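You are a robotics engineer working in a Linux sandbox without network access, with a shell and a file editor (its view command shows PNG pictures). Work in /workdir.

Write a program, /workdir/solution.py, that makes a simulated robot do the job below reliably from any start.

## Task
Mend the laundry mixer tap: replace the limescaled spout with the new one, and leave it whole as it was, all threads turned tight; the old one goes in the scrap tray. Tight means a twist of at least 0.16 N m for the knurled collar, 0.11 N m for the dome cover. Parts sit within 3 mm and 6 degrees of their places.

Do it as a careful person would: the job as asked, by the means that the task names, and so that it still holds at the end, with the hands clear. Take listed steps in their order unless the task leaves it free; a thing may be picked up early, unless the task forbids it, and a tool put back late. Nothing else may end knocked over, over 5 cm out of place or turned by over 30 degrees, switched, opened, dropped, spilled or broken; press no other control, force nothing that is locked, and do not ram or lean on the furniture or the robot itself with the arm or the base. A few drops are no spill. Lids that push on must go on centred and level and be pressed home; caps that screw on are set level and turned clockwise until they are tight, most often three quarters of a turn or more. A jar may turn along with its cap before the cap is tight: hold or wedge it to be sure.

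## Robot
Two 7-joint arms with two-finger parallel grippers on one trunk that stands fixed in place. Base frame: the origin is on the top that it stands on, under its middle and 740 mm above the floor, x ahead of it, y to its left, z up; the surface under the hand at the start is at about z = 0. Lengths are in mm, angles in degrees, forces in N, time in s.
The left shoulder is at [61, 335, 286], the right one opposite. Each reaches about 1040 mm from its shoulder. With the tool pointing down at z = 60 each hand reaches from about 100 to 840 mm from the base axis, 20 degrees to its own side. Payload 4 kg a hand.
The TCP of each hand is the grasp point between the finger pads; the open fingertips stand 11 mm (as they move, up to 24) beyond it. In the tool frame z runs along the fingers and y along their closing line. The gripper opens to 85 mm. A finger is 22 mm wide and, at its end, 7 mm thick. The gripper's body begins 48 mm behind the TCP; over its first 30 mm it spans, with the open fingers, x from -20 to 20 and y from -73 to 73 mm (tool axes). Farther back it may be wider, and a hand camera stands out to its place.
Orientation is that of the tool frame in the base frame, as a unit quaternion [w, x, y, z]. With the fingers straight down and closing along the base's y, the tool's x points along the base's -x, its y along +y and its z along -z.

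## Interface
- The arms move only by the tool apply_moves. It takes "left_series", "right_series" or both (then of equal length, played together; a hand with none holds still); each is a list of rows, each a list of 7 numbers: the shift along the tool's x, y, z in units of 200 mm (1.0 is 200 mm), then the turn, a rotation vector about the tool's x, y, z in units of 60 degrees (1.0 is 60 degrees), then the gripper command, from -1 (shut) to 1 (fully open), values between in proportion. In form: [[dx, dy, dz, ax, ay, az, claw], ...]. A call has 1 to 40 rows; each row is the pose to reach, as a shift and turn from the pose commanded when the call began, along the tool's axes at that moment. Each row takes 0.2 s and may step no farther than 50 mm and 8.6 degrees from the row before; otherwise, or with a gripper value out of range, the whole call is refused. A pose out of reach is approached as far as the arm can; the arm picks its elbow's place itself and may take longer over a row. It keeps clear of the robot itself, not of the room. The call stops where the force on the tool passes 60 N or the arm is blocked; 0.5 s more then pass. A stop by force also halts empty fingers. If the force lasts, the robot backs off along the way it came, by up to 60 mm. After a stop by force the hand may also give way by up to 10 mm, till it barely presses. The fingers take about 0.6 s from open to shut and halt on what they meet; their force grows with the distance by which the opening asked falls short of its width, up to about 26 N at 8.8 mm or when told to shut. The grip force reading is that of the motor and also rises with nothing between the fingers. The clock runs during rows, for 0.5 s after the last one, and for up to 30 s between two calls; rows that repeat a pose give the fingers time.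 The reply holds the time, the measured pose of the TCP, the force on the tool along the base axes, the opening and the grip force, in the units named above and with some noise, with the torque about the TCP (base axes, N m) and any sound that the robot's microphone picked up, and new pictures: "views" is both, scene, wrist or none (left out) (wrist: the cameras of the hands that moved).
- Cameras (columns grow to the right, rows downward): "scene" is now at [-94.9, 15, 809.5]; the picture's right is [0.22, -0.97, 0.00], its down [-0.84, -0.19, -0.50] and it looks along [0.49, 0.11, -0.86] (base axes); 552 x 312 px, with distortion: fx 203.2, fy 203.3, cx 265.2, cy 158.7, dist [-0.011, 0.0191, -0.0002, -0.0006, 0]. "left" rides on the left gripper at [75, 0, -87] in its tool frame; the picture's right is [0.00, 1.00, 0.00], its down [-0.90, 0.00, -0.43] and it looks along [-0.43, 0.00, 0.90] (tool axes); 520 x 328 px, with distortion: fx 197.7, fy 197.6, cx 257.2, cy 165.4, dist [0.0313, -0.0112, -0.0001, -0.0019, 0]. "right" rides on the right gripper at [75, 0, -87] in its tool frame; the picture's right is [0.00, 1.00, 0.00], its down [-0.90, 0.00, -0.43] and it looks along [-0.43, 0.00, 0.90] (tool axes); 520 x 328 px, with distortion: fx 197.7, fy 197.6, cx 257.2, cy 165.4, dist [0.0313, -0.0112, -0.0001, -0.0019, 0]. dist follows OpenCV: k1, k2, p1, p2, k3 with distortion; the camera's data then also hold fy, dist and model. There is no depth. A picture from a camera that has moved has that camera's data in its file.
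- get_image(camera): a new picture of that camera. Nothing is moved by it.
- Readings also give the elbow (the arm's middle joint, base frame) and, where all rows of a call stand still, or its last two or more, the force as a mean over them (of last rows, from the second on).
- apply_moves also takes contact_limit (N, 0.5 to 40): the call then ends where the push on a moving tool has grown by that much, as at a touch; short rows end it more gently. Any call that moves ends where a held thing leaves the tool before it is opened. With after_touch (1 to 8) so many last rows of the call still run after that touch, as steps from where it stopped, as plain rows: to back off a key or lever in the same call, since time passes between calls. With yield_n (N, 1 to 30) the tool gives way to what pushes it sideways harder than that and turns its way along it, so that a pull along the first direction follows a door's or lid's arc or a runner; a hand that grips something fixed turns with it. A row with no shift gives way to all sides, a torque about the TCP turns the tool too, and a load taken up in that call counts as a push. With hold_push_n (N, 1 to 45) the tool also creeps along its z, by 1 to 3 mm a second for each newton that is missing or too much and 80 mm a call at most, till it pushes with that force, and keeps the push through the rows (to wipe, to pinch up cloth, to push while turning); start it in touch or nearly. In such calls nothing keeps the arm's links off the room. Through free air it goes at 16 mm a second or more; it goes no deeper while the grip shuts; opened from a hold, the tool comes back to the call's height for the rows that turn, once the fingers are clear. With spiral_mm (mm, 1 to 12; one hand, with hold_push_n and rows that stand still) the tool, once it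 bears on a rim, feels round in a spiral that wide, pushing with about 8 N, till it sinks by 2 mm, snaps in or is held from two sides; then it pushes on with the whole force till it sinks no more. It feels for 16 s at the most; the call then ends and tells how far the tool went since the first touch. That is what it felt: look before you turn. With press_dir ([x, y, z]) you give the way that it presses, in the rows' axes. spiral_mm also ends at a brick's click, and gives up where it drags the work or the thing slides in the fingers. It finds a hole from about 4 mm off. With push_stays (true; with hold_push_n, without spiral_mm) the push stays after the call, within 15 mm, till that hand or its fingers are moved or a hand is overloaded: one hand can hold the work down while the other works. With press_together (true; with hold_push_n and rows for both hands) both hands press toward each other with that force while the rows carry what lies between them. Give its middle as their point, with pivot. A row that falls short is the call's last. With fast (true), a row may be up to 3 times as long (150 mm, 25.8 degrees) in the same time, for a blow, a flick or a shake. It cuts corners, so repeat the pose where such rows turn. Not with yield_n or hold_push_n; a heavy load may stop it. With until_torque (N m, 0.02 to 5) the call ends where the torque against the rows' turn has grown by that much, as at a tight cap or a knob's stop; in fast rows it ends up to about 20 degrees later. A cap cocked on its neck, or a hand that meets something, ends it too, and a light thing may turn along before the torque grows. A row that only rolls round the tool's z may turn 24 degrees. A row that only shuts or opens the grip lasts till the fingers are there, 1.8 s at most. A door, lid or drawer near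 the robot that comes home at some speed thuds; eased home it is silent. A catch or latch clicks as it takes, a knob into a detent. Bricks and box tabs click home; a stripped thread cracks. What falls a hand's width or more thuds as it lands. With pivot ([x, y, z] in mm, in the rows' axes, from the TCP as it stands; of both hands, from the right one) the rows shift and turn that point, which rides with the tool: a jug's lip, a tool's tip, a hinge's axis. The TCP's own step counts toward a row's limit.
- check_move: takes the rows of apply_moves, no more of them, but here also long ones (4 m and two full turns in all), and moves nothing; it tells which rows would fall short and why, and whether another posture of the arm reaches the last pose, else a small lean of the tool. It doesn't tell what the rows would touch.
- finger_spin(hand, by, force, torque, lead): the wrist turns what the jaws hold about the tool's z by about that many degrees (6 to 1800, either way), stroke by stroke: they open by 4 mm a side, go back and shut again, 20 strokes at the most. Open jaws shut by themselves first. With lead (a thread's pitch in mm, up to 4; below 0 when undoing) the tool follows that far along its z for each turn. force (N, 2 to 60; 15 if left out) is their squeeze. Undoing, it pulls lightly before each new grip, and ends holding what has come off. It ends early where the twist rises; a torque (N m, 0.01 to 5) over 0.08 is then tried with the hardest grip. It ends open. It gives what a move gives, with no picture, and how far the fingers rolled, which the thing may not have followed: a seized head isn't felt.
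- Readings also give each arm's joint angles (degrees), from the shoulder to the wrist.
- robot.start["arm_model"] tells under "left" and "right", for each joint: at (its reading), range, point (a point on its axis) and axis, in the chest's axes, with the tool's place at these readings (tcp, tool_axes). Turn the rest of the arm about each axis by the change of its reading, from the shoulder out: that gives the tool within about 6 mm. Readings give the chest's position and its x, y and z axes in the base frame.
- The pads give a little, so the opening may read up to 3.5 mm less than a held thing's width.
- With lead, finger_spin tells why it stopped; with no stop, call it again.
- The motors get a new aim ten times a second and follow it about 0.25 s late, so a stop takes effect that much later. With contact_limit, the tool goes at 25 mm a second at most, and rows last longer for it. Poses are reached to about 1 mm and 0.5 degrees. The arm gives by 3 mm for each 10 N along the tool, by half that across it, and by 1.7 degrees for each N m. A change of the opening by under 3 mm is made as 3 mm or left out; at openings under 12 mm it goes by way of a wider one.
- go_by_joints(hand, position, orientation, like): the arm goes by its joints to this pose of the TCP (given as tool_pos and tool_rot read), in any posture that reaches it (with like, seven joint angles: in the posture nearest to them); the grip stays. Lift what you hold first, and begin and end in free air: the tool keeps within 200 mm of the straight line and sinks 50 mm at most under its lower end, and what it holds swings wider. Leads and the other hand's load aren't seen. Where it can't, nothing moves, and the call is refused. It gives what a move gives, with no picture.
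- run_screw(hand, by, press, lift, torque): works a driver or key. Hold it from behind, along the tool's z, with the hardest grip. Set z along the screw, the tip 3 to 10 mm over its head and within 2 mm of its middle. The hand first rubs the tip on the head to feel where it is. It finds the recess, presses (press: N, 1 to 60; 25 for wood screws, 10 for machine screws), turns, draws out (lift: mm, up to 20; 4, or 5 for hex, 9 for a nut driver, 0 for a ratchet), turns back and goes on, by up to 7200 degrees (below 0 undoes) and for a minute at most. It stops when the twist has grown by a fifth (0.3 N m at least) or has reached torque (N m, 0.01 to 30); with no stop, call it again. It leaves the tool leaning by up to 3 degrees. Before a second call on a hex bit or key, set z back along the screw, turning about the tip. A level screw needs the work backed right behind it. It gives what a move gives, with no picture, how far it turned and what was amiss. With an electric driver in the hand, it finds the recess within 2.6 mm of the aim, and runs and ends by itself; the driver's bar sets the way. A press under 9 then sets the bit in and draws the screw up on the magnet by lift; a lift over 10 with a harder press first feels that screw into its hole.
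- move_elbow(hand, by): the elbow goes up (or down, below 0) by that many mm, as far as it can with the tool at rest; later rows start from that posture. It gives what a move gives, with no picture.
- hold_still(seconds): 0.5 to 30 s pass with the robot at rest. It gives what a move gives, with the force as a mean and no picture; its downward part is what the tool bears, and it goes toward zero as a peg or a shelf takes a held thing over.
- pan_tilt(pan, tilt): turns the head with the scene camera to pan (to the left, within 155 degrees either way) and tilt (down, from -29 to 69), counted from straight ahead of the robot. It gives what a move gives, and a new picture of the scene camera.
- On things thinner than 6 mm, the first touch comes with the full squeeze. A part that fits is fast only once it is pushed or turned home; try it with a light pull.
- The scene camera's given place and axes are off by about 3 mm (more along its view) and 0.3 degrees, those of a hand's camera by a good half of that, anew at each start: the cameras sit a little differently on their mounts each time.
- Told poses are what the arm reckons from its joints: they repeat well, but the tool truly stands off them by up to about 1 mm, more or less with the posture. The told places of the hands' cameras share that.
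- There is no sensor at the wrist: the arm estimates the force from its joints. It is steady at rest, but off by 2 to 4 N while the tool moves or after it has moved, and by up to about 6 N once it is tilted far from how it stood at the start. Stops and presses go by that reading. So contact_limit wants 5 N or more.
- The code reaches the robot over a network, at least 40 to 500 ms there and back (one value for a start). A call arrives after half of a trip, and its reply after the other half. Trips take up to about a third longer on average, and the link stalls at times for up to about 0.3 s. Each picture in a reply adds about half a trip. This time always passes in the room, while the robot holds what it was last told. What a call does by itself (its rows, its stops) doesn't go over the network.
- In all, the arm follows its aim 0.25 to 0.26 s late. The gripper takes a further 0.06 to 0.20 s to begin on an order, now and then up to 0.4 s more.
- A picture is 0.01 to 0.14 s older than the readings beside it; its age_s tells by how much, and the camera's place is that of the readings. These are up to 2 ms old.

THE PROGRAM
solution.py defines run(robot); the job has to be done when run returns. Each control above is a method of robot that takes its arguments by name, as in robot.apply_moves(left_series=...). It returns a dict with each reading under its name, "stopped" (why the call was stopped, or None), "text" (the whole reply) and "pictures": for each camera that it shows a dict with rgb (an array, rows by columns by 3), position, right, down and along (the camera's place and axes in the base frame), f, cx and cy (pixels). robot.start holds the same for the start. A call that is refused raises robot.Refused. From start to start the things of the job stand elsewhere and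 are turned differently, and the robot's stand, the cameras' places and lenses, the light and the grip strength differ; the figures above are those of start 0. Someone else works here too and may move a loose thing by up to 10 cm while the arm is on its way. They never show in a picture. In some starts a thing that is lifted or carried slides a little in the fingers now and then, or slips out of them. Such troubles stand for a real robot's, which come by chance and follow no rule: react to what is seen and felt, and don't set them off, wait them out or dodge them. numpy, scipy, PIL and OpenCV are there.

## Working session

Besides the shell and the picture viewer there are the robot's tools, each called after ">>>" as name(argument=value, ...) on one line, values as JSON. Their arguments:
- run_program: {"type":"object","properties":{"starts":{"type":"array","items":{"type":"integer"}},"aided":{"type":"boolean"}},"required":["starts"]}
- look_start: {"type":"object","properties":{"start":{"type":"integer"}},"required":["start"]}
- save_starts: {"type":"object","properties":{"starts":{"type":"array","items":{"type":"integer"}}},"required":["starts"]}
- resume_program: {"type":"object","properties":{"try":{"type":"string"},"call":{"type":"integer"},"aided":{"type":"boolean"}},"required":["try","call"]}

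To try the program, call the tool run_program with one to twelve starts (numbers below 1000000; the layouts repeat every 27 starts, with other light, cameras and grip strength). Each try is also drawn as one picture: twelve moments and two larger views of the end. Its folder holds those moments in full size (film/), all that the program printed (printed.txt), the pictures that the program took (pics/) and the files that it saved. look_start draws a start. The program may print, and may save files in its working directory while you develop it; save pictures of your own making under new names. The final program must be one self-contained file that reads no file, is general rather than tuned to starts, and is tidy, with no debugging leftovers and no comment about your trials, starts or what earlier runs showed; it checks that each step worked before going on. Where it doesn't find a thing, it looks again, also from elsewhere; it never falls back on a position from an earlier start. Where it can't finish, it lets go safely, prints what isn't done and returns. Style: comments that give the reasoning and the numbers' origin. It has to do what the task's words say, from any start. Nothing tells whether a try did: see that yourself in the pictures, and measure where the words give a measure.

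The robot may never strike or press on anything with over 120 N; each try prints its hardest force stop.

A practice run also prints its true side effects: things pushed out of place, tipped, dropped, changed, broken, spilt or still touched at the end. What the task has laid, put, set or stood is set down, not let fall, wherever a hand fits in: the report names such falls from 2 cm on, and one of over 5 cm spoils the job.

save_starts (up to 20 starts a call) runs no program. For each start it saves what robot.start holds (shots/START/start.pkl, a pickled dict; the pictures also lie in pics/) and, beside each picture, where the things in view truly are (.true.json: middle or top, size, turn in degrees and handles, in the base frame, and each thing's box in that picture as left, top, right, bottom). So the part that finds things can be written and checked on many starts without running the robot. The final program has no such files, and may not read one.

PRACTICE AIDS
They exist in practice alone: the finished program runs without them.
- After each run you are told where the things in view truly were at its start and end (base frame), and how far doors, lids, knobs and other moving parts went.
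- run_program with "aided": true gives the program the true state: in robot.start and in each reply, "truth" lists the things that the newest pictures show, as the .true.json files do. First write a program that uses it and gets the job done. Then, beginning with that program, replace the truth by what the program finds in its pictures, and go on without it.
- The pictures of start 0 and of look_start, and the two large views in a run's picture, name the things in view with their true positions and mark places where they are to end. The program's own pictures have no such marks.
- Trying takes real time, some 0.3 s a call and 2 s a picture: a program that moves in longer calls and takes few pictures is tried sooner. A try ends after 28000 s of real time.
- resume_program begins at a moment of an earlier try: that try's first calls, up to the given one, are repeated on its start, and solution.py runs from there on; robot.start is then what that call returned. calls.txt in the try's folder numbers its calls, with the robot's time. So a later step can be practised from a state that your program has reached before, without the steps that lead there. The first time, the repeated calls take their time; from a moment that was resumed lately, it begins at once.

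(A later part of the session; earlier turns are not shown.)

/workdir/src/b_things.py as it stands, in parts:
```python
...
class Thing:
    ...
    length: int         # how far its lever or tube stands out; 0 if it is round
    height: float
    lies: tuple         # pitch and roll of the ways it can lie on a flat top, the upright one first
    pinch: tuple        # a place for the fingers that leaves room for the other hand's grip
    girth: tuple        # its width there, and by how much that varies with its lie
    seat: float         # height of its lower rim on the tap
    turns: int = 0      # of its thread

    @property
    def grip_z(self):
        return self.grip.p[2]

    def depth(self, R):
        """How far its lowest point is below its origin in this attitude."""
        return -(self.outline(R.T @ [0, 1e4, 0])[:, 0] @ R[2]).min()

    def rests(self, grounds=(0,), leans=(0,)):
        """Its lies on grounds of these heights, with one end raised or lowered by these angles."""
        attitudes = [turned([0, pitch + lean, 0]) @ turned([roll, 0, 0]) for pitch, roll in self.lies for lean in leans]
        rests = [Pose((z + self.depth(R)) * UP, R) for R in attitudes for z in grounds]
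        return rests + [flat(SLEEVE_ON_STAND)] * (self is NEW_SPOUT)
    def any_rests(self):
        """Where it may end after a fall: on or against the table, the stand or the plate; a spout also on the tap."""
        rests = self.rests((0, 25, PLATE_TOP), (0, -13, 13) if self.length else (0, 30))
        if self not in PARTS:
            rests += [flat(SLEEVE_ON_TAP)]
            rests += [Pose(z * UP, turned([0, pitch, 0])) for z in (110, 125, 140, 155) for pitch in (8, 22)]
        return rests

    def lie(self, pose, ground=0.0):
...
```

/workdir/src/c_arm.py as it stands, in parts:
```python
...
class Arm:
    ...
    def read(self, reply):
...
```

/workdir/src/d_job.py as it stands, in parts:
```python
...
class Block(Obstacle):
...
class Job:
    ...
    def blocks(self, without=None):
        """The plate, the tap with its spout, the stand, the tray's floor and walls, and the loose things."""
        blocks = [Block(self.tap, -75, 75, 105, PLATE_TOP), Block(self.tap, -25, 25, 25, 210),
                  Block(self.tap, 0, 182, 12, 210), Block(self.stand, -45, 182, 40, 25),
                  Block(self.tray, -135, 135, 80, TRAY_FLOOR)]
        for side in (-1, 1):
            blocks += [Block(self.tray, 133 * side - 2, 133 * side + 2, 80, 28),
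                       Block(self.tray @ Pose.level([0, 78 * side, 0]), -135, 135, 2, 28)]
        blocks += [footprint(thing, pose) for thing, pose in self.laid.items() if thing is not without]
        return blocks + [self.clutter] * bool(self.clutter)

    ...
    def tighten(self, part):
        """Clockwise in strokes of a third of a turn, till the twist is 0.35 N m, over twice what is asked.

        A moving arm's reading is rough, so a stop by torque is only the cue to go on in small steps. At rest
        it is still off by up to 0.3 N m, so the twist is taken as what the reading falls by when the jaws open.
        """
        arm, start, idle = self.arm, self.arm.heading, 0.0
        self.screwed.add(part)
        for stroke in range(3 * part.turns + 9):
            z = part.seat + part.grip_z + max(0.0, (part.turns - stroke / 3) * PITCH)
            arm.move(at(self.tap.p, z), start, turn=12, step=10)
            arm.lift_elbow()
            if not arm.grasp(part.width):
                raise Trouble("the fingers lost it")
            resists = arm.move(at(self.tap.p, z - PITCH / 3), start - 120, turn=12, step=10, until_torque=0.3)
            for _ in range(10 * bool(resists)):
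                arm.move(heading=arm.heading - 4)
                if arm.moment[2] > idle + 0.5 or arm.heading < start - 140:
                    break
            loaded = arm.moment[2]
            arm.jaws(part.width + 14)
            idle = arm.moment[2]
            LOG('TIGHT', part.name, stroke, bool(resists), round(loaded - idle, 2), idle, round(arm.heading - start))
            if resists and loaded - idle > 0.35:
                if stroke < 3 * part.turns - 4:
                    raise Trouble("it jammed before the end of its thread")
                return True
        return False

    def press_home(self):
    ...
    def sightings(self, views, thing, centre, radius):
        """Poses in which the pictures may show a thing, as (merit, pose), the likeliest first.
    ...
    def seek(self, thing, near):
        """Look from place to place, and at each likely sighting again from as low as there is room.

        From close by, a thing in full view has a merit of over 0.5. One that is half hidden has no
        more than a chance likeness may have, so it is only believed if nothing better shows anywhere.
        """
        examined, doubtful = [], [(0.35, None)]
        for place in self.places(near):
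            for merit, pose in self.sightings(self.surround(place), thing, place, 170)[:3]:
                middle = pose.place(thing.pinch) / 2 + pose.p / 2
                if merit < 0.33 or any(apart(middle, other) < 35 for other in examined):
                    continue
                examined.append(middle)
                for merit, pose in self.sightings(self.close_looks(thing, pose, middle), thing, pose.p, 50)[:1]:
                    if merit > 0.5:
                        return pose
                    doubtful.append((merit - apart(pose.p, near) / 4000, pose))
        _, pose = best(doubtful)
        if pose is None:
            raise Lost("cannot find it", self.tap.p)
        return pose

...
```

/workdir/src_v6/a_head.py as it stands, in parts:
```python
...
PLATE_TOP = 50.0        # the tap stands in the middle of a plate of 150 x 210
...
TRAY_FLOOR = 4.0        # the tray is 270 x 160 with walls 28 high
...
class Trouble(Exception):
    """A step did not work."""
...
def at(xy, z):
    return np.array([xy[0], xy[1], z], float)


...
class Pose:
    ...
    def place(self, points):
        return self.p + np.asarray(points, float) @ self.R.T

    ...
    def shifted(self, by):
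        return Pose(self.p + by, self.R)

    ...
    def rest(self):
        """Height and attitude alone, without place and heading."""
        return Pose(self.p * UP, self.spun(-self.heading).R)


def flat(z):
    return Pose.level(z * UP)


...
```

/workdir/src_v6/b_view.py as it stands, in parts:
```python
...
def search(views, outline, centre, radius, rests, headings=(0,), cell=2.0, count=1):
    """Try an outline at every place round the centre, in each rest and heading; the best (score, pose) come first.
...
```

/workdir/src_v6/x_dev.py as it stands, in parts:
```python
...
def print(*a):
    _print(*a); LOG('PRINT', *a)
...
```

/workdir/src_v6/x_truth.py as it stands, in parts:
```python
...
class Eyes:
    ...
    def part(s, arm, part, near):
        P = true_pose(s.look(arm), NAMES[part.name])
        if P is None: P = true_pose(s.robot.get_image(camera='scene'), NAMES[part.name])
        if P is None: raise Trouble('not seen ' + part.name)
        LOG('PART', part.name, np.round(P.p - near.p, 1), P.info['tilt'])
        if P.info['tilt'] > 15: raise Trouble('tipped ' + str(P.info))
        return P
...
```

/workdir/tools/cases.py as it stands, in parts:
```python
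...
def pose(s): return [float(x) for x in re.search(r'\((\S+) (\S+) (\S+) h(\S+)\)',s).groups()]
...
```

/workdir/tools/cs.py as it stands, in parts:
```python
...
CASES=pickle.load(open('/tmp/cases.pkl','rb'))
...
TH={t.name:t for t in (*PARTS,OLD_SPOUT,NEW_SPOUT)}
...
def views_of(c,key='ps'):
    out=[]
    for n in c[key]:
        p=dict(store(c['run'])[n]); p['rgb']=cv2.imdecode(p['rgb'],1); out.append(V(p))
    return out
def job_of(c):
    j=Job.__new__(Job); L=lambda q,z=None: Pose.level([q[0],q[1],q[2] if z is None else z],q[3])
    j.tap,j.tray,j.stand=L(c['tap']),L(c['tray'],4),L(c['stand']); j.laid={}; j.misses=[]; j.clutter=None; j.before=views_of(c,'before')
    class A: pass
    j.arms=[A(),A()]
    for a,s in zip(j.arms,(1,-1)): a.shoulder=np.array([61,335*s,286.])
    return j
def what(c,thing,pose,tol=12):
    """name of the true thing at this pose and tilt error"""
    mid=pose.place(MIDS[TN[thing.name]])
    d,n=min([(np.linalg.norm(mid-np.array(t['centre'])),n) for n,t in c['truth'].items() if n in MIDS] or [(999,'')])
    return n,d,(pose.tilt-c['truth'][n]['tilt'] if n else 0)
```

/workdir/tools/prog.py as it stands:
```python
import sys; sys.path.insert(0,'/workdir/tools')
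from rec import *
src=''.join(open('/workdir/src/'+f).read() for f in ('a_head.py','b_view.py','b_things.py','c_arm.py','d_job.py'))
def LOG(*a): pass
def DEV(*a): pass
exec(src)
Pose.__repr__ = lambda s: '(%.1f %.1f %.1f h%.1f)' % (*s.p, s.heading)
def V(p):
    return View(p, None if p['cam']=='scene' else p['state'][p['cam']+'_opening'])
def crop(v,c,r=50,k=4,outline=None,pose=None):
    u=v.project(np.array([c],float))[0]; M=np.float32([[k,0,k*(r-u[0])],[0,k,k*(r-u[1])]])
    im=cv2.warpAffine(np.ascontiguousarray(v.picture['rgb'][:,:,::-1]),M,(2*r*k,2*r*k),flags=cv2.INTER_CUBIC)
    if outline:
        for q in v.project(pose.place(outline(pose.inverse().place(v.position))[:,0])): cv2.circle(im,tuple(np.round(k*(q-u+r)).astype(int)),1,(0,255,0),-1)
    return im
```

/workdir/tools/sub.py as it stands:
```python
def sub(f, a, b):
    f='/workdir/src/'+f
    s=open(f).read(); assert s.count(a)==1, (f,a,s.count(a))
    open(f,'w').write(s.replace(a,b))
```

```bash
cd /workdir; cp -r src src_v7; [ -f /tmp/sub.py ] || cp tools/sub.py /tmp/sub.py; cat /tmp/sub.py; cat > /tmp/e.py <<'E'
exec(open('/tmp/sub.py').read())
sub('d_job.py','''        """The plate, the tap with its spout, the stand, the tray's floor and walls, and the loose things."""
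        blocks = [Block(self.tap, -75, 75, 105, PLATE_TOP), Block(self.tap, -25, 25, 25, 210),
                  Block(self.tap, 0, 182, 12, 210), Block(self.stand, -45, 182, 40, 25),
                  Block(self.tray, -135, 135, 80, TRAY_FLOOR)]
''','''        """The plate, the tap and its spout; the stand, its peg and post; the tray's floor and walls; loose things."""
        blocks = [Block(self.tap, -75, 75, 105, PLATE_TOP), Block(self.tap, -25, 25, 25, 210),
                  Block(self.tap, 0, 182, 12, 210), Block(self.stand, -45, 182, 40, 25),
                  Block(self.stand, -17, 17, 17, 43), Block(self.stand, 152, 182, 20, 50),
                  Block(self.tray, -135, 135, 80, TRAY_FLOOR)]
''')
sub('b_things.py','''    def depth(self, R):''','''    @property
    def middle(self):
        return 0.7 * np.array(self.pinch)

    def depth(self, R):''')
sub('b_things.py','''        """Where it may end after a fall: on or against the table, the stand or the plate; a spout also on the tap."""
''','''        """How it may end after a fall, round its middle: on or against the table, the stand, the plate or the tap."""
''')
sub('b_things.py','''for pitch in (8, 22)]
        return rests
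''','''for pitch in (8, 22)]
        return [rest.shifted(-at(rest.R @ self.middle, 0)) for rest in rests]
''')
sub('d_job.py','''                middle = pose.place(thing.pinch) / 2 + pose.p / 2
''','''                middle = pose.place(thing.middle)
''')
sub('d_job.py','''thing, pose.p, 50)[:1]''','''thing, middle, 50)[:1]''')
E
python /tmp/e.py; grep -n "middle" src/d_job.py | head -20; python tools/cases.py 035 034
```

```text
def sub(f, a, b):
    f='/workdir/src/'+f
    s=open(f).read(); assert s.count(a)==1, (f,a,s.count(a))
    open(f,'w').write(s.replace(a,b))
142:        """Take the arm that gets round a place most easily, with its fingers out of the picture's middle."""
350:        """The handle is taken in line with its lever, a round part with the wrist rolled from its middle."""
505:        """The old spout as it lies by itself, with its middle in the tray's middle, either way round."""
562:        """Turning the collar drags the spout round, and 2.2 degrees already put its middle 3 mm out of place.
638:    def close_looks(self, thing, pose, middle):
640:        arm, blocks, views = self.look_with(middle), self.blocks() + [footprint(thing, pose)], []
641:        for turn in sorted(wrap(pose.heading + np.array([-120, -60, 60, 120]) - arm.bearing(middle))):
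642:            heading = arm.bearing(middle) + np.clip(turn, -150, 150)
644:                tool = camera_over(middle + 0.55 * (z + 87) * along(heading), z, heading)
662:                middle = pose.place(thing.middle)
663:                if merit < 0.33 or any(apart(middle, other) < 35 for other in examined):
665:                examined.append(middle)
666:                for merit, pose in self.sightings(self.close_looks(thing, pose, middle), thing, middle, 50)[:1]:
713:        """Set an overturned thing upright: the other hand takes it by its top, high over the table's middle."""
405
Counter({('new spout', 170): 290, ('new spout', 50): 115})
```

```bash
cd /workdir; cat > /tmp/t1.py <<'E'
exec(open('/workdir/tools/cs.py').read())
import time
n=0
for c in CASES:
    if c['radius']!=50 or not c['run'].startswith('035') or 'new spout' not in c['truth']: continue
    t=c['truth']['new spout']; th=TH[c['name']]
    if np.hypot(*(np.array(t['centre'][:2])-c['pose'][:2]))>130: continue
    j=job_of(c); t0=time.time()
    f=j.sightings(views_of(c),th,np.array(t['centre'],float)+[15,-10,0],50)
    m,p=f[0] if f else (0,flat(0))
    print(c['run'],'old %.2f'%c['merit'],'new %.2f'%m,[np.round(x,1) if not isinstance(x,str) else x for x in what(c,th,p)],t['tilt'],'%.1fs'%(time.time()-t0))
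E
python /tmp/t1.py; ./mk; cat tools/rv tools/ev
```

```text
035_start13 old 0.68 new 0.54 ['new spout', np.float64(4.4), np.float64(-0.0)] 90 4.9s
035_start13 old 0.69 new 0.55 ['new spout', np.float64(1.1), np.float64(0.0)] 12 5.0s
035_start13 old 0.73 new 0.60 ['new spout', np.float64(2.0), np.float64(0.0)] 12 4.9s
035_start13 old 0.68 new 0.61 ['new spout', np.float64(2.6), np.float64(0.0)] 12 4.7s
035_start13 old 0.73 new 0.73 ['new spout', np.float64(1.8), np.float64(0.0)] 12 5.2s
035_start13 old 0.57 new 0.56 ['new spout', np.float64(3.3), np.float64(-0.0)] 90 5.2s
035_start14 old 0.49 new 0.59 ['new spout', np.float64(2.6), np.float64(0.0)] 12 5.1s
035_start14 old 0.72 new 0.74 ['new spout', np.float64(2.2), np.float64(-0.0)] 90 5.2s
035_start14 old 0.65 new 0.69 ['new spout', np.float64(3.5), np.float64(0.0)] 12 5.1s
035_start14 old 0.68 new 0.65 ['new spout', np.float64(2.6), np.float64(-0.0)] 90 4.9s
035_start14 old 0.69 new 0.70 ['new spout', np.float64(1.9), np.float64(0.0)] 12 4.9s
035_start16 old 0.70 new 0.73 ['new spout', np.float64(2.9), np.float64(0.0)] 172 4.7s
035_start16 old 0.76 new 0.75 ['new spout', np.float64(3.1), np.float64(0.0)] 12 4.7s
035_start16 old 0.47 new 0.49 ['new spout', np.float64(49.2), np.float64(58.0)] 32 4.8s
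035_start16 old 0.62 new 0.62 ['new spout', np.float64(1.2), np.float64(0.0)] 12 4.7s
035_start16 old 0.57 new 0.67 ['new spout', np.float64(2.3), np.float64(0.0)] 12 4.9s
035_start16 old 0.64 new 0.65 ['new spout', np.float64(2.3), np.float64(0.0)] 12 4.9s
035_start19 old 0.52 new 0.45 ['new spout', np.float64(6.9), np.float64(-72.0)] 84 4.8s
035_start19 old 0.44 new 0.49 ['new spout', np.float64(5.3), np.float64(1.4)] 84 5.0s
035_start19 old 0.66 new 0.67 ['new spout', np.float64(6.1), np.float64(-4.3)] 179 4.8s
035_start19 old 0.78 new 0.79 ['new spout', np.float64(3.7), np.float64(0.0)] 172 4.7s
035_start19 old 0.53 new 0.57 ['new spout', np.float64(1.3), np.float64(0.0)] 12 5.0s
035_start19 old 0.58 new 0.60 ['new spout', np.float64(9.4), np.float64(160.0)] 12 4.9s
035_start19 old 0.58 new 0.50 ['new spout', np.float64(9.4), np.float64(-19.0)] 109 4.9s
035_start19 old 0.51 new 0.50 ['new spout', np.float64(4.2), np.float64(-97.0)] 109 5.0s
035_start19 old 0.38 new 0.48 ['new spout', np.float64(3.9), np.float64(-97.0)] 109 5.0s
035_start19 old 0.48 new 0.55 ['new spout', np.float64(13.8), np.float64(-19.0)] 109 4.9s
035_start19 old 0.43 new 0.49 ['new spout', np.float64(1.5), np.float64(-97.0)] 109 5.0s
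035_start19 old 0.37 new 0.56 ['new spout', np.float64(9.5), np.float64(-19.0)] 109 4.7s
035_start20 old 0.76 new 0.62 ['new spout', np.float64(0.4), np.float64(-0.0)] 12 4.7s
035_start20 old 0.56 new 0.55 ['new spout', np.float64(4.4), np.float64(-0.0)] 90 5.0s
035_start20 old 0.63 new 0.67 ['new spout', np.float64(1.4), np.float64(0.0)] 12 5.2s
035_start20 old 0.54 new 0.63 ['new spout', np.float64(2.5), np.float64(0.0)] 12 5.2s
035_start22 old 0.73 new 0.67 ['new spout', np.float64(2.4), np.float64(-0.0)] 12 5.0s
035_start22 old 0.35 new 0.63 ['new spout', np.float64(3.8), np.float64(-0.0)] 90 5.3s
035_start22 old 0.41 new 0.66 ['new spout', np.float64(4.5), np.float64(-0.0)] 90 5.3s
035_start22 old 0.35 new 0.65 ['new spout', np.float64(3.4), np.float64(-0.0)] 90 5.4s
035_start22 old 0.36 new 0.58 ['new spout', np.float64(6.6), np.float64(-0.0)] 90 5.5s
035_start22 old 0.35 new 0.62 ['new spout', np.float64(2.7), np.float64(-0.0)] 90 5.6s
#!/bin/bash
# recovery events of a run
grep -v '^#' /workdir/runs/$1/log.txt | grep "^DROP\|^TROUBLE\|^SIGHT\|^FOUND\|ERR\|^PINCH\|^LAID\|^CRASH\|^END\|^TRAYZ\|None" | sed -E 's/\.[0-9]( |\))/\1/g; s/^TROUBLE/>>>/' | cut -c1-${2:-150}
#!/bin/bash
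# events of a run
grep -v '^#' /workdir/runs/$1/log.txt | cut -c1-${2:-170}
```

>>> run_program(starts=[122,123,124,125,126,127,130,131,133,132,134,135], aided=true)

```text
start 122: the program ran to its end; ended at 855 s after 438 calls; force stops 0; side effects: none; picture: runs/036_start122/film.png
truly, at the start (base frame, mm): new spout middle [320.0, -278.0, 59.0], turned -59.0 degrees; glide ring middle [369.0, 0.0, 134.0], turned -90.0 degrees; knurled collar middle [370.0, 0.0, 145.0], turned -90.0 degrees; dome cover middle [370.0, 0.0, 160.0], turned -90.0 degrees; tap handle middle [332.0, 0.0, 190.0], turned -90.0 degrees; limescaled spout middle [291.0, 0.0, 117.0], turned -90.0 degrees; mixer scrap top [295.0, 319.0, 4.0], turned -72.0 degrees; scrap tray middle [295.0, 319.0, 14.0], turned -72.0 degrees
truly, at the end (base frame, mm): new spout middle [292.0, -1.0, 118.0], turned -90.0 degrees; glide ring middle [371.0, 0.0, 134.0], turned -92.0 degrees; knurled collar middle [370.0, 0.0, 145.0], turned 88.0 degrees; dome cover middle [370.0, 0.0, 160.0], turned -32.0 degrees; tap handle middle [332.0, 1.0, 190.0], turned -91.0 degrees; limescaled spout middle [297.0, 320.0, 31.0], turned 108.0 degrees; mixer scrap top [295.0, 319.0, 4.0], turned -72.0 degrees; scrap tray middle [295.0, 319.0, 14.0], turned -72.0 degrees; spout stand middle [329.0, -273.0, 24.0], turned -59.0 degrees
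The tap is mended.

start 123: the program ran to its end; ended at 824 s after 500 calls; force stops 0; side effects: none; picture: runs/036_start123/film.png
truly, at the start (base frame, mm): new spout middle [222.0, -115.0, 59.0], turned -89.0 degrees; glide ring middle [269.0, 50.0, 134.0], turned -90.0 degrees; knurled collar middle [270.0, 50.0, 145.0], turned -90.0 degrees; dome cover middle [270.0, 50.0, 160.0], turned -90.0 degrees; tap handle middle [232.0, 50.0, 190.0], turned -90.0 degrees; limescaled spout middle [191.0, 50.0, 117.0], turned -90.0 degrees; mixer scrap top [306.0, 315.0, 4.0], turned -117.0 degrees; leaflet middle [485.0, -173.0, 133.0], turned -87.0 degrees; spout stand middle [233.0, -114.0, 24.0], turned -89.0 degrees
truly, at the end (base frame, mm): new spout middle [192.0, 50.0, 118.0], turned -91.0 degrees; glide ring middle [271.0, 50.0, 135.0], turned -61.0 degrees; knurled collar middle [270.0, 50.0, 145.0], turned 8.0 degrees; dome cover middle [270.0, 50.0, 160.0], turned -38.0 degrees; tap handle middle [232.0, 50.0, 190.0], turned -90.0 degrees; limescaled spout middle [313.0, 315.0, 31.0], turned 63.0 degrees; mixer scrap top [306.0, 315.0, 4.0], turned -117.0 degrees; scrap tray middle [306.0, 315.0, 14.0], turned -117.0 degrees
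The tap is mended.

start 124: the program ran to its end; ended at 863 s after 447 calls; force stops 0; side effects: none; picture: runs/036_start124/film.png
truly, at the start (base frame, mm): new spout middle [298.0, -248.0, 59.0], turned -110.0 degrees; glide ring middle [419.0, -50.0, 134.0], turned -90.0 degrees; knurled collar middle [420.0, -50.0, 145.0], turned -90.0 degrees; dome cover middle [420.0, -50.0, 160.0], turned -90.0 degrees; tap handle middle [382.0, -50.0, 190.0], turned -90.0 degrees; limescaled spout middle [341.0, -50.0, 117.0], turned -90.0 degrees; mixer scrap top [328.0, 240.0, 4.0], turned -96.0 degrees; spout stand middle [308.0, -252.0, 24.0], turned -110.0 degrees; leaflet middle [657.0, -287.0, 133.0], turned -102.0 degrees; scrap tray middle [328.0, 240.0, 14.0], turned -96.0 degrees
truly, at the end (base frame, mm): new spout middle [342.0, -51.0, 118.0], turned -90.0 degrees; glide ring middle [420.0, -50.0, 135.0], turned 150.0 degrees; knurled collar middle [420.0, -50.0, 145.0], turned -45.0 degrees; dome cover middle [420.0, -50.0, 160.0], turned -75.0 degrees; tap handle middle [382.0, -50.0, 190.0], turned -90.0 degrees; limescaled spout middle [334.0, 237.0, 31.0], turned -96.0 degrees; mixer scrap top [328.0, 240.0, 4.0], turned -96.0 degrees; spout stand middle [308.0, -252.0, 24.0], turned -110.0 degrees
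The tap is mended.

start 125: the program ran to its end; ended at 750 s after 421 calls; force stops 0; side effects: none; picture: runs/036_start125/film.png
truly, at the start (base frame, mm): new spout middle [227.0, -397.0, 59.0], turned -80.0 degrees; glide ring middle [369.0, -150.0, 134.0], turned -90.0 degrees; knurled collar middle [370.0, -150.0, 145.0], turned -90.0 degrees; dome cover middle [370.0, -150.0, 160.0], turned -90.0 degrees; tap handle middle [332.0, -150.0, 190.0], turned -90.0 degrees; limescaled spout middle [291.0, -150.0, 117.0], turned -90.0 degrees; mixer scrap top [216.0, 121.0, 4.0], turned -103.0 degrees; leaflet middle [559.0, -488.0, 133.0], turned -84.0 degrees
truly, at the end (base frame, mm): new spout middle [292.0, -150.0, 118.0], turned -90.0 degrees; glide ring middle [371.0, -150.0, 135.0], turned -124.0 degrees; knurled collar middle [370.0, -150.0, 145.0], turned 29.0 degrees; dome cover middle [370.0, -150.0, 160.0], turned 15.0 degrees; tap handle middle [332.0, -150.0, 190.0], turned -90.0 degrees; limescaled spout middle [217.0, 127.0, 31.0], turned -105.0 degrees; mixer scrap top [216.0, 121.0, 4.0], turned -103.0 degrees; spout stand middle [237.0, -395.0, 24.0], turned -80.0 degrees; leaflet middle [559.0, -488.0, 133.0], turned -84.0 degrees
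The tap is mended.

start 126: the program ran to its end; ended at 862 s after 438 calls; force stops 0; side effects: none; picture: runs/036_start126/film.png
truly, at the start (base frame, mm): new spout middle [223.0, -171.0, 59.0], turned -86.0 degrees; glide ring middle [319.0, 50.0, 134.0], turned -90.0 degrees; knurled collar middle [320.0, 50.0, 145.0], turned -90.0 degrees; dome cover middle [320.0, 50.0, 160.0], turned -90.0 degrees; tap handle middle [282.0, 50.0, 190.0], turned -90.0 degrees; limescaled spout middle [241.0, 50.0, 117.0], turned -90.0 degrees; mixer scrap top [308.0, 365.0, 4.0], turned -114.0 degrees; leaflet middle [520.0, -219.0, 133.0], turned -107.0 degrees; spout stand middle [234.0, -170.0, 24.0], turned -86.0 degrees; scrap tray middle [308.0, 365.0, 14.0], turned -114.0 degrees
truly, at the end (base frame, mm): new spout middle [242.0, 50.0, 118.0], turned -90.0 degrees; glide ring middle [320.0, 50.0, 135.0], turned -32.0 degrees; knurled collar middle [320.0, 50.0, 145.0], turned 27.0 degrees; dome cover middle [320.0, 50.0, 160.0], turned 11.0 degrees; tap handle middle [282.0, 50.0, 190.0], turned -90.0 degrees; limescaled spout middle [310.0, 362.0, 31.0], turned 66.0 degrees; mixer scrap top [308.0, 365.0, 4.0], turned -114.0 degrees; scrap tray middle [308.0, 365.0, 14.0], turned -114.0 degrees
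The tap is mended.

start 127: the program ran to its end; ended at 776 s after 441 calls; force stops 0; side effects: none; picture: runs/036_start127/film.png
truly, at the start (base frame, mm): new spout middle [344.0, -291.0, 59.0], turned -89.0 degrees; glide ring middle [369.0, -100.0, 134.0], turned -90.0 degrees; knurled collar middle [370.0, -100.0, 145.0], turned -90.0 degrees; dome cover middle [370.0, -100.0, 160.0], turned -90.0 degrees; tap handle middle [332.0, -100.0, 190.0], turned -90.0 degrees; limescaled spout middle [291.0, -100.0, 117.0], turned -90.0 degrees; mixer scrap top [264.0, 123.0, 4.0], turned -77.0 degrees; scrap tray middle [264.0, 123.0, 14.0], turned -77.0 degrees
truly, at the end (base frame, mm): new spout middle [292.0, -100.0, 118.0], turned -91.0 degrees; glide ring middle [370.0, -100.0, 135.0], turned -61.0 degrees; knurled collar middle [370.0, -100.0, 145.0], turned 81.0 degrees; dome cover middle [370.0, -100.0, 160.0], turned -105.0 degrees; tap handle middle [332.0, -100.0, 190.0], turned -90.0 degrees; limescaled spout middle [262.0, 120.0, 31.0], turned -78.0 degrees; mixer scrap top [264.0, 123.0, 4.0], turned -77.0 degrees; spout stand middle [355.0, -290.0, 24.0], turned -89.0 degrees
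The tap is mended.

start 130: the program ran to its end; ended at 949 s after 434 calls; force stops 0; side effects: none; picture: runs/036_start130/film.png
truly, at the start (base frame, mm): new spout middle [406.0, -376.0, 59.0], turned -83.0 degrees; glide ring middle [369.0, -100.0, 134.0], turned -90.0 degrees; knurled collar middle [370.0, -100.0, 145.0], turned -90.0 degrees; dome cover middle [370.0, -100.0, 160.0], turned -90.0 degrees; tap handle middle [332.0, -100.0, 190.0], turned -90.0 degrees; limescaled spout middle [291.0, -100.0, 117.0], turned -90.0 degrees; mixer scrap top [241.0, 127.0, 4.0], turned -104.0 degrees; leaflet middle [655.0, -315.0, 133.0], turned -89.0 degrees; spout stand middle [417.0, -375.0, 24.0], turned -83.0 degrees; scrap tray middle [241.0, 127.0, 14.0], turned -104.0 degrees
truly, at the end (base frame, mm): new spout middle [292.0, -100.0, 118.0], turned -90.0 degrees; glide ring middle [370.0, -100.0, 135.0], turned -151.0 degrees; knurled collar middle [370.0, -100.0, 145.0], turned 5.0 degrees; dome cover middle [370.0, -100.0, 160.0], turned -30.0 degrees; tap handle middle [332.0, -100.0, 190.0], turned -90.0 degrees; limescaled spout middle [239.0, 128.0, 31.0], turned -104.0 degrees; mixer scrap top [241.0, 127.0, 4.0], turned -104.0 degrees; spout stand middle [417.0, -375.0, 24.0], turned -83.0 degrees
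The tap is mended.

start 131: the program ran to its end; ended at 822 s after 464 calls; force stops 0; side effects: none; picture: runs/036_start131/film.png
truly, at the start (base frame, mm): new spout middle [295.0, -303.0, 59.0], turned -67.0 degrees; glide ring middle [419.0, -50.0, 134.0], turned -90.0 degrees; knurled collar middle [420.0, -50.0, 145.0], turned -90.0 degrees; dome cover middle [420.0, -50.0, 160.0], turned -90.0 degrees; tap handle middle [382.0, -50.0, 190.0], turned -90.0 degrees; limescaled spout middle [341.0, -50.0, 117.0], turned -90.0 degrees; mixer scrap top [505.0, 261.0, 4.0], turned -97.0 degrees; spout stand middle [305.0, -299.0, 24.0], turned -67.0 degrees
truly, at the end (base frame, mm): new spout middle [342.0, -50.0, 118.0], turned -90.0 degrees; glide ring middle [421.0, -50.0, 135.0], turned 179.0 degrees; knurled collar middle [420.0, -50.0, 145.0], turned 39.0 degrees; dome cover middle [420.0, -50.0, 160.0], turned 143.0 degrees; tap handle middle [382.0, -50.0, 190.0], turned -90.0 degrees; limescaled spout middle [500.0, 262.0, 31.0], turned -96.0 degrees; mixer scrap top [505.0, 261.0, 4.0], turned -97.0 degrees; spout stand middle [305.0, -299.0, 24.0], turned -67.0 degrees
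glide ring: it no longer lies where it was
The tap is mended.

start 133: the program ran to its end; ended at 871 s after 435 calls; force stops 0; side effects: none; picture: runs/036_start133/film.png
truly, at the start (base frame, mm): new spout middle [333.0, -262.0, 59.0], turned -78.0 degrees; glide ring middle [419.0, -50.0, 134.0], turned -90.0 degrees; knurled collar middle [420.0, -50.0, 145.0], turned -90.0 degrees; dome cover middle [420.0, -50.0, 160.0], turned -90.0 degrees; tap handle middle [382.0, -50.0, 190.0], turned -90.0 degrees; limescaled spout middle [341.0, -50.0, 117.0], turned -90.0 degrees; mixer scrap top [291.0, 193.0, 4.0], turned -99.0 degrees; scrap tray middle [291.0, 193.0, 14.0], turned -99.0 degrees; spout stand middle [343.0, -259.0, 24.0], turned -78.0 degrees
truly, at the end (base frame, mm): new spout middle [342.0, -50.0, 118.0], turned -90.0 degrees; glide ring middle [420.0, -51.0, 135.0], turned -31.0 degrees; knurled collar middle [420.0, -50.0, 145.0], turned -75.0 degrees; dome cover middle [420.0, -50.0, 160.0], turned 133.0 degrees; tap handle middle [382.0, -50.0, 190.0], turned -90.0 degrees; limescaled spout middle [290.0, 190.0, 31.0], turned -99.0 degrees; mixer scrap top [291.0, 193.0, 4.0], turned -99.0 degrees; spout stand middle [343.0, -259.0, 24.0], turned -78.0 degrees
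The tap is mended.

start 132: the program ran to its end; ended at 870 s after 415 calls; force stops 0; side effects: none; picture: runs/036_start132/film.png
truly, at the start (base frame, mm): new spout middle [246.0, -183.0, 59.0], turned -95.0 degrees; glide ring middle [419.0, 50.0, 134.0], turned -90.0 degrees; knurled collar middle [420.0, 50.0, 145.0], turned -90.0 degrees; dome cover middle [420.0, 50.0, 160.0], turned -90.0 degrees; tap handle middle [382.0, 50.0, 190.0], turned -90.0 degrees; limescaled spout middle [341.0, 50.0, 117.0], turned -90.0 degrees; mixer scrap top [292.0, 286.0, 4.0], turned -106.0 degrees; spout stand middle [256.0, -184.0, 24.0], turned -95.0 degrees; leaflet middle [673.0, -157.0, 133.0], turned -93.0 degrees
truly, at the end (base frame, mm): new spout middle [342.0, 50.0, 118.0], turned -90.0 degrees; glide ring middle [421.0, 50.0, 134.0], turned -92.0 degrees; knurled collar middle [420.0, 50.0, 145.0], turned 35.0 degrees; dome cover middle [420.0, 50.0, 160.0], turned -29.0 degrees; tap handle middle [382.0, 50.0, 190.0], turned -90.0 degrees; limescaled spout middle [294.0, 287.0, 31.0], turned -105.0 degrees; mixer scrap top [292.0, 286.0, 4.0], turned -106.0 degrees; scrap tray middle [292.0, 286.0, 14.0], turned -106.0 degrees
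The tap is mended.

start 134: the program ran to its end; ended at 732 s after 405 calls; force stops 0; side effects: none; picture: runs/036_start134/film.png
truly, at the start (base frame, mm): new spout middle [273.0, -356.0, 59.0], turned -87.0 degrees; glide ring middle [419.0, -100.0, 134.0], turned -90.0 degrees; knurled collar middle [420.0, -100.0, 145.0], turned -90.0 degrees; dome cover middle [420.0, -100.0, 160.0], turned -90.0 degrees; tap handle middle [382.0, -100.0, 190.0], turned -90.0 degrees; limescaled spout middle [341.0, -100.0, 117.0], turned -90.0 degrees; mixer scrap top [369.0, 132.0, 4.0], turned -61.0 degrees; scrap tray middle [369.0, 132.0, 14.0], turned -61.0 degrees; spout stand middle [283.0, -355.0, 24.0], turned -87.0 degrees
truly, at the end (base frame, mm): new spout middle [342.0, -100.0, 118.0], turned -90.0 degrees; glide ring middle [420.0, -101.0, 135.0], turned -179.0 degrees; knurled collar middle [420.0, -100.0, 145.0], turned -30.0 degrees; dome cover middle [420.0, -100.0, 160.0], turned -164.0 degrees; tap handle middle [382.0, -100.0, 190.0], turned -90.0 degrees; limescaled spout middle [368.0, 128.0, 31.0], turned -60.0 degrees; mixer scrap top [369.0, 132.0, 4.0], turned -61.0 degrees; spout stand middle [283.0, -355.0, 24.0], turned -87.0 degrees
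The tap is mended.

start 135: the program ran to its end; ended at 748 s after 389 calls; force stops 0; side effects: none; picture: runs/036_start135/film.png
truly, at the start (base frame, mm): new spout middle [301.0, -201.0, 59.0], turned -109.0 degrees; glide ring middle [419.0, 0.0, 134.0], turned -90.0 degrees; knurled collar middle [420.0, 0.0, 145.0], turned -90.0 degrees; dome cover middle [420.0, 0.0, 160.0], turned -90.0 degrees; tap handle middle [382.0, 0.0, 190.0], turned -90.0 degrees; limescaled spout middle [341.0, 0.0, 117.0], turned -90.0 degrees; mixer scrap top [467.0, 304.0, 4.0], turned -59.0 degrees; spout stand middle [311.0, -205.0, 24.0], turned -109.0 degrees; leaflet middle [610.0, -319.0, 133.0], turned -88.0 degrees
truly, at the end (base frame, mm): new spout middle [342.0, -1.0, 118.0], turned -90.0 degrees; glide ring middle [420.0, -1.0, 135.0], turned -161.0 degrees; knurled collar middle [420.0, 0.0, 145.0], turned -103.0 degrees; dome cover middle [420.0, 0.0, 160.0], turned -73.0 degrees; tap handle middle [382.0, 0.0, 190.0], turned -90.0 degrees; limescaled spout middle [466.0, 300.0, 31.0], turned -60.0 degrees; mixer scrap top [467.0, 304.0, 4.0], turned -59.0 degrees
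The tap is mended.
```

```bash
cd /workdir; cat > tools/sm.py <<'E'
"""one line of margins for each run of a batch"""
import sys,glob,re,numpy as np
for b in sys.argv[1:]:
  for d in sorted(glob.glob(f'/workdir/runs/{b}_start*')):
    L=open(d+'/log.txt').read().split('\n'); g=lambda k:[l for l in L if l.startswith(k)]
    num=lambda k,i:[float(l.split()[i]) for l in g(k)]
    tw={}
    for l in g('TIGHT'):
        m=re.match(r'TIGHT (.*) (\d+) (True|False) (\S+)',l); tw[m.group(1)[:3]]=(int(m.group(2)),float(m.group(4)))
    nad=[float(re.search(r' (\d\.\d+) \(',l).group(1)) for l in g('NADIR')]
    F=max(np.linalg.norm([float(x) for x in re.search(r' F (\S+) (\S+) (\S+)',l).groups()]) for l in L if ' F ' in l and l[0]=='#')
    mn=lambda v:'%.2f'%min(v) if v else '-'
    print(d.split('_start')[1],'pl',mn(num('PLATE',1)),mn(num('FITPLATE',1)),'st',mn(num('STEM',2)),'sp',mn(num('SPOUT',1)),'tr',mn(num('TRAY ',1)),'nad',mn(nad),'slv',mn(num('SLEEVE',1)),'seat',[round(x) for x in num('SEAT',1)],'tw',list(tw.values()),'turn',num('TURN',2),'F%.0f'%F,'|','; '.join(l[6:] for l in g('PRINT')[:-1])[:200])
E
python tools/sm.py 036
```

```text
122 pl 0.64 0.87 st 0.97 sp 0.64 tr 0.64 nad 0.65 slv 0.80 seat [0, 0, 0, 1, 1] tw [(8, 0.76), (6, 0.67)] turn [-2.5, 0.0] F24 | 
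123 pl 0.58 0.84 st 0.97 sp 0.69 tr 0.71 nad 0.75 slv 0.79 seat [0, 3, 0, 1, 1] tw [(10, 0.65), (7, 0.62)] turn [-0.5] F21 | 
124 pl 0.64 0.86 st 0.98 sp 0.60 tr 0.73 nad 0.78 slv 0.83 seat [-1, 1, 1, 1, 1] tw [(9, 0.36), (6, 0.76)] turn [0.0] F21 | 
125 pl 0.62 0.82 st 0.97 sp 0.60 tr 0.71 nad 0.69 slv 0.80 seat [-1, 1, 0, 1, 1] tw [(8, 1.02), (6, 1.01)] turn [-3.0, 0.0] F26 | 
126 pl 0.65 0.81 st 0.95 sp 0.66 tr 0.71 nad 0.69 slv 0.71 seat [0, 1, 0, 1, 1] tw [(9, 0.54), (6, 0.79)] turn [-2.0, 0.0] F21 | 
127 pl 0.62 0.82 st 0.97 sp 0.63 tr 0.66 nad 0.76 slv 0.78 seat [0, 1, 0, 0, 2] tw [(9, 0.71), (6, 0.41)] turn [-2.0, 0.0] F24 | 
130 pl 0.63 0.80 st 0.96 sp 0.59 tr 0.71 nad 0.75 slv 0.78 seat [0, 1, 0, 1, 1] tw [(9, 0.77), (5, 0.7)] turn [-1.5, 0.0] F25 | 
131 pl 0.63 0.82 st 0.96 sp 0.62 tr 0.72 nad 0.70 slv 0.76 seat [0, 0, 0, 5, 2] tw [(8, 0.5), (6, 0.52)] turn [0.0] F23 | glide ring: it no longer lies where it was
132 pl 0.65 0.80 st 0.96 sp 0.56 tr 0.75 nad 0.69 slv 0.80 seat [0, 1, 1, 1, 1] tw [(8, 0.55), (5, 0.63)] turn [-1.5, 0.0] F23 | 
133 pl 0.62 0.84 st 0.97 sp 0.64 tr 0.73 nad 0.74 slv 0.83 seat [0, 0, 0, 1, 1] tw [(8, 0.74), (5, 0.67)] turn [-3.0, 0.0] F24 | 
134 pl 0.59 0.78 st 0.95 sp 0.53 tr 0.65 nad 0.74 slv 0.66 seat [0, 0, 0, 1, 1] tw [(8, 0.64), (6, 0.57)] turn [-1.5, 0.0] F22 | 
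135 pl 0.57 0.80 st 0.95 sp 0.58 tr 0.67 nad 0.66 slv 0.71 seat [0, 0, 0, 1, 1] tw [(8, 0.68), (5, 0.48)] turn [0.0] F22 | 
```

```bash
cd /workdir; grep -B12 "TIGHT collar 9" runs/036_start124/log.txt | cut -c1-260; echo; grep -B9 "TIGHT dome cover 6" runs/036_start127/log.txt | cut -c1-260; ls runs/036_start124; tail -5 runs/036_start124/printed.txt
```

```text
#319 t662 l jaws<grasp<tighten<refit p 419.9 -50.1 163.0 h 13.0 tl -0.0 0.1 F 1.2 -0.1 -0.2 Mz 0.11 w 47.2 g 28 J 48 36 3 83 -2 61 -58
#320 t665 l move<tighten<refit<insist p 420.2 -49.8 162.6 h -107.2 tl 0.2 0.1 F 1.3 1.7 1.2 Mz 0.02 w 47.2 g 28 J 31 40 -28 82 20 63 46
#321 t666 l jaws<tighten<refit<insist p 420.4 -50.9 162.6 h -107.2 tl 0.2 0.1 F 0.8 0.0 -1.0 Mz -0.11 w 61.6 g 0 J 31 40 -28 82 20 63 45
TIGHT collar 8 False 0.13 -0.11 -120
#322 t669 l move<tighten<refit<insist p 420.3 -50.3 162.6 h 12.9 tl -0.1 -0.1 F 0.2 0.4 -0.1 Mz 0.09 w 61.6 g 0 J 48 36 3 83 -2 61 -58
#323 t671 l jaws<grasp<tighten<refit p 419.8 -50.4 163.1 h 12.7 tl -0.0 0.3 F 1.7 -1.7 0.8 Mz 0.08 w 47.2 g 28 J 48 36 3 82 -2 62 -58
#324 t673 l move<tighten<refit<insist p 420.6 -50.8 162.8 h -44.3 tl 0.4 0.4 F 1.0 -1.0 -0.1 Mz -0.39 w 47.6 g 28 J 40 37 -11 82 8 61 -9 stopped in row 6 (left hand): the torque grew by the amount asked; the commanded pose is now the measured one
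#325 t674 l move<tighten<refit<insist p 420.3 -50.5 162.8 h -47.2 tl 0.5 0.4 F -0.1 -0.8 0.3 Mz 0.16 w 47.6 g 28 J 40 37 -12 82 9 61 -6
#326 t675 l move<tighten<refit<insist p 420.3 -50.5 162.8 h -51.4 tl 0.5 0.3 F -0.1 -1.5 -0.5 Mz -0.01 w 47.2 g 27 J 39 37 -13 83 10 61 -3
#327 t676 l move<tighten<refit<insist p 420.2 -50.5 162.9 h -55.5 tl 0.5 0.2 F 0.6 0.0 0.6 Mz 0.06 w 46.4 g 26 J 38 37 -14 83 10 61 1
#328 t677 l move<tighten<refit<insist p 420.3 -50.6 163.0 h -58.9 tl 0.6 0.2 F 1.0 -1.4 0.6 Mz 0.43 w 46.0 g 25 J 38 37 -15 83 11 61 4
#329 t678 l jaws<tighten<refit<insist p 419.8 -50.6 162.7 h -59.6 tl 0.6 0.2 F 0.2 -1.1 0.4 Mz 0.07 w 61.6 g 0 J 38 37 -15 83 11 61 4
TIGHT collar 9 True 0.36 0.07 -73

#371 t690 l jaws<tighten<refit<insist p 371.0 -99.7 174.7 h -114.4 tl 0.2 0.3 F 0.5 0.0 -0.1 Mz -0.02 w 62.4 g 0 J 53 36 -2 80 2 64 59
TIGHT dome cover 5 False 0.16 -0.02 -120
#372 t692 l move<tighten<refit<insist p 371.0 -99.8 174.9 h 5.8 tl -0.1 0.1 F -1.4 1.1 -0.6 Mz 0.02 w 62.4 g 0 J 70 38 29 81 -19 66 -45
#373 t694 l jaws<grasp<tighten<refit p 370.9 -99.7 174.7 h 5.5 tl -0.1 0.1 F -1.6 0.7 -0.2 Mz 0.05 w 46.5 g 33 J 70 38 29 81 -19 66 -45
#374 t695 l move<tighten<refit<insist p 370.6 -99.8 174.5 h -0.7 tl -0.2 0.2 F -1.1 -0.2 -0.3 Mz 0.08 w 47.7 g 34 J 69 38 26 81 -18 66 -40 stopped in row 2 (left hand): the torque grew by the amount asked; the commanded pose is now the measured one
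#375 t696 l move<tighten<refit<insist p 370.6 -99.8 174.5 h -4.1 tl -0.2 0.2 F -0.4 -0.6 -0.8 Mz 0.33 w 47.7 g 33 J 69 38 26 81 -17 66 -37
#376 t696 l move<tighten<refit<insist p 370.6 -99.7 174.5 h -8.1 tl -0.2 0.2 F -0.9 -0.3 -0.2 Mz 0.28 w 47.7 g 33 J 68 38 24 81 -16 66 -33
#377 t697 l move<tighten<refit<insist p 370.9 -99.8 174.5 h -11.7 tl -0.2 0.3 F -1.5 -0.1 -1.4 Mz 0.53 w 48.0 g 33 J 68 38 23 81 -15 65 -30
#378 t698 l jaws<tighten<refit<insist p 370.9 -99.7 174.5 h -12.7 tl -0.1 0.2 F -1.3 0.2 -1.7 Mz 0.12 w 61.5 g 0 J 67 38 23 81 -15 65 -29
TIGHT dome cover 6 True 0.41 0.12 -18
calls.txt
film
film.png
log.txt
pics
pics.pkl
printed.txt
rec
solution.py
start.pkl
The tap is mended.
```

```bash
cd /workdir; cat > /tmp/e.py <<'E'
exec(open('/tmp/sub.py').read())
sub('d_job.py','''        """Clockwise in strokes of a third of a turn, till the twist is 0.35 N m, over twice what is asked.
''','''        """Clockwise in strokes of a third of a turn, till two of them have met 0.35 N m, over twice what is asked.
''')
sub('d_job.py','''        arm, start, idle = self.arm, self.arm.heading, 0.0
''','''        arm, start, idle, proofs = self.arm, self.arm.heading, 0.0, 0
''')
sub('d_job.py','''        for stroke in range(3 * part.turns + 9):
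            z = part.seat''','''        for stroke in range(3 * part.turns + 10):
            z = part.seat''')
sub('d_job.py','''            if resists and loaded - idle > 0.35:
                if stroke < 3 * part.turns - 4:
                    raise Trouble("it jammed before the end of its thread")
                return True
        return False
''','''            proofs += bool(resists and loaded - idle > 0.35)
            if proofs and stroke < 3 * part.turns - 4:
                raise Trouble("it jammed before the end of its thread")
            if proofs == 2:
                break
        return proofs > 0
''')
E
python /tmp/e.py; ./mk; python - <<'E'
import re
s=open('/workdir/tools/sm.py').read()
s=s.replace("tw[m.group(1)[:3]]=(int(m.group(2)),float(m.group(4)))","tw.setdefault(m.group(1)[:3],[]).extend(['%s:%s'%(m.group(2),m.group(4))]*(m.group(3)=='True'))").replace("list(tw.values())","' / '.join(' '.join(v) for v in tw.values())")
open('/workdir/tools/sm.py','w').write(s)
E
```

```text
(no output)
```

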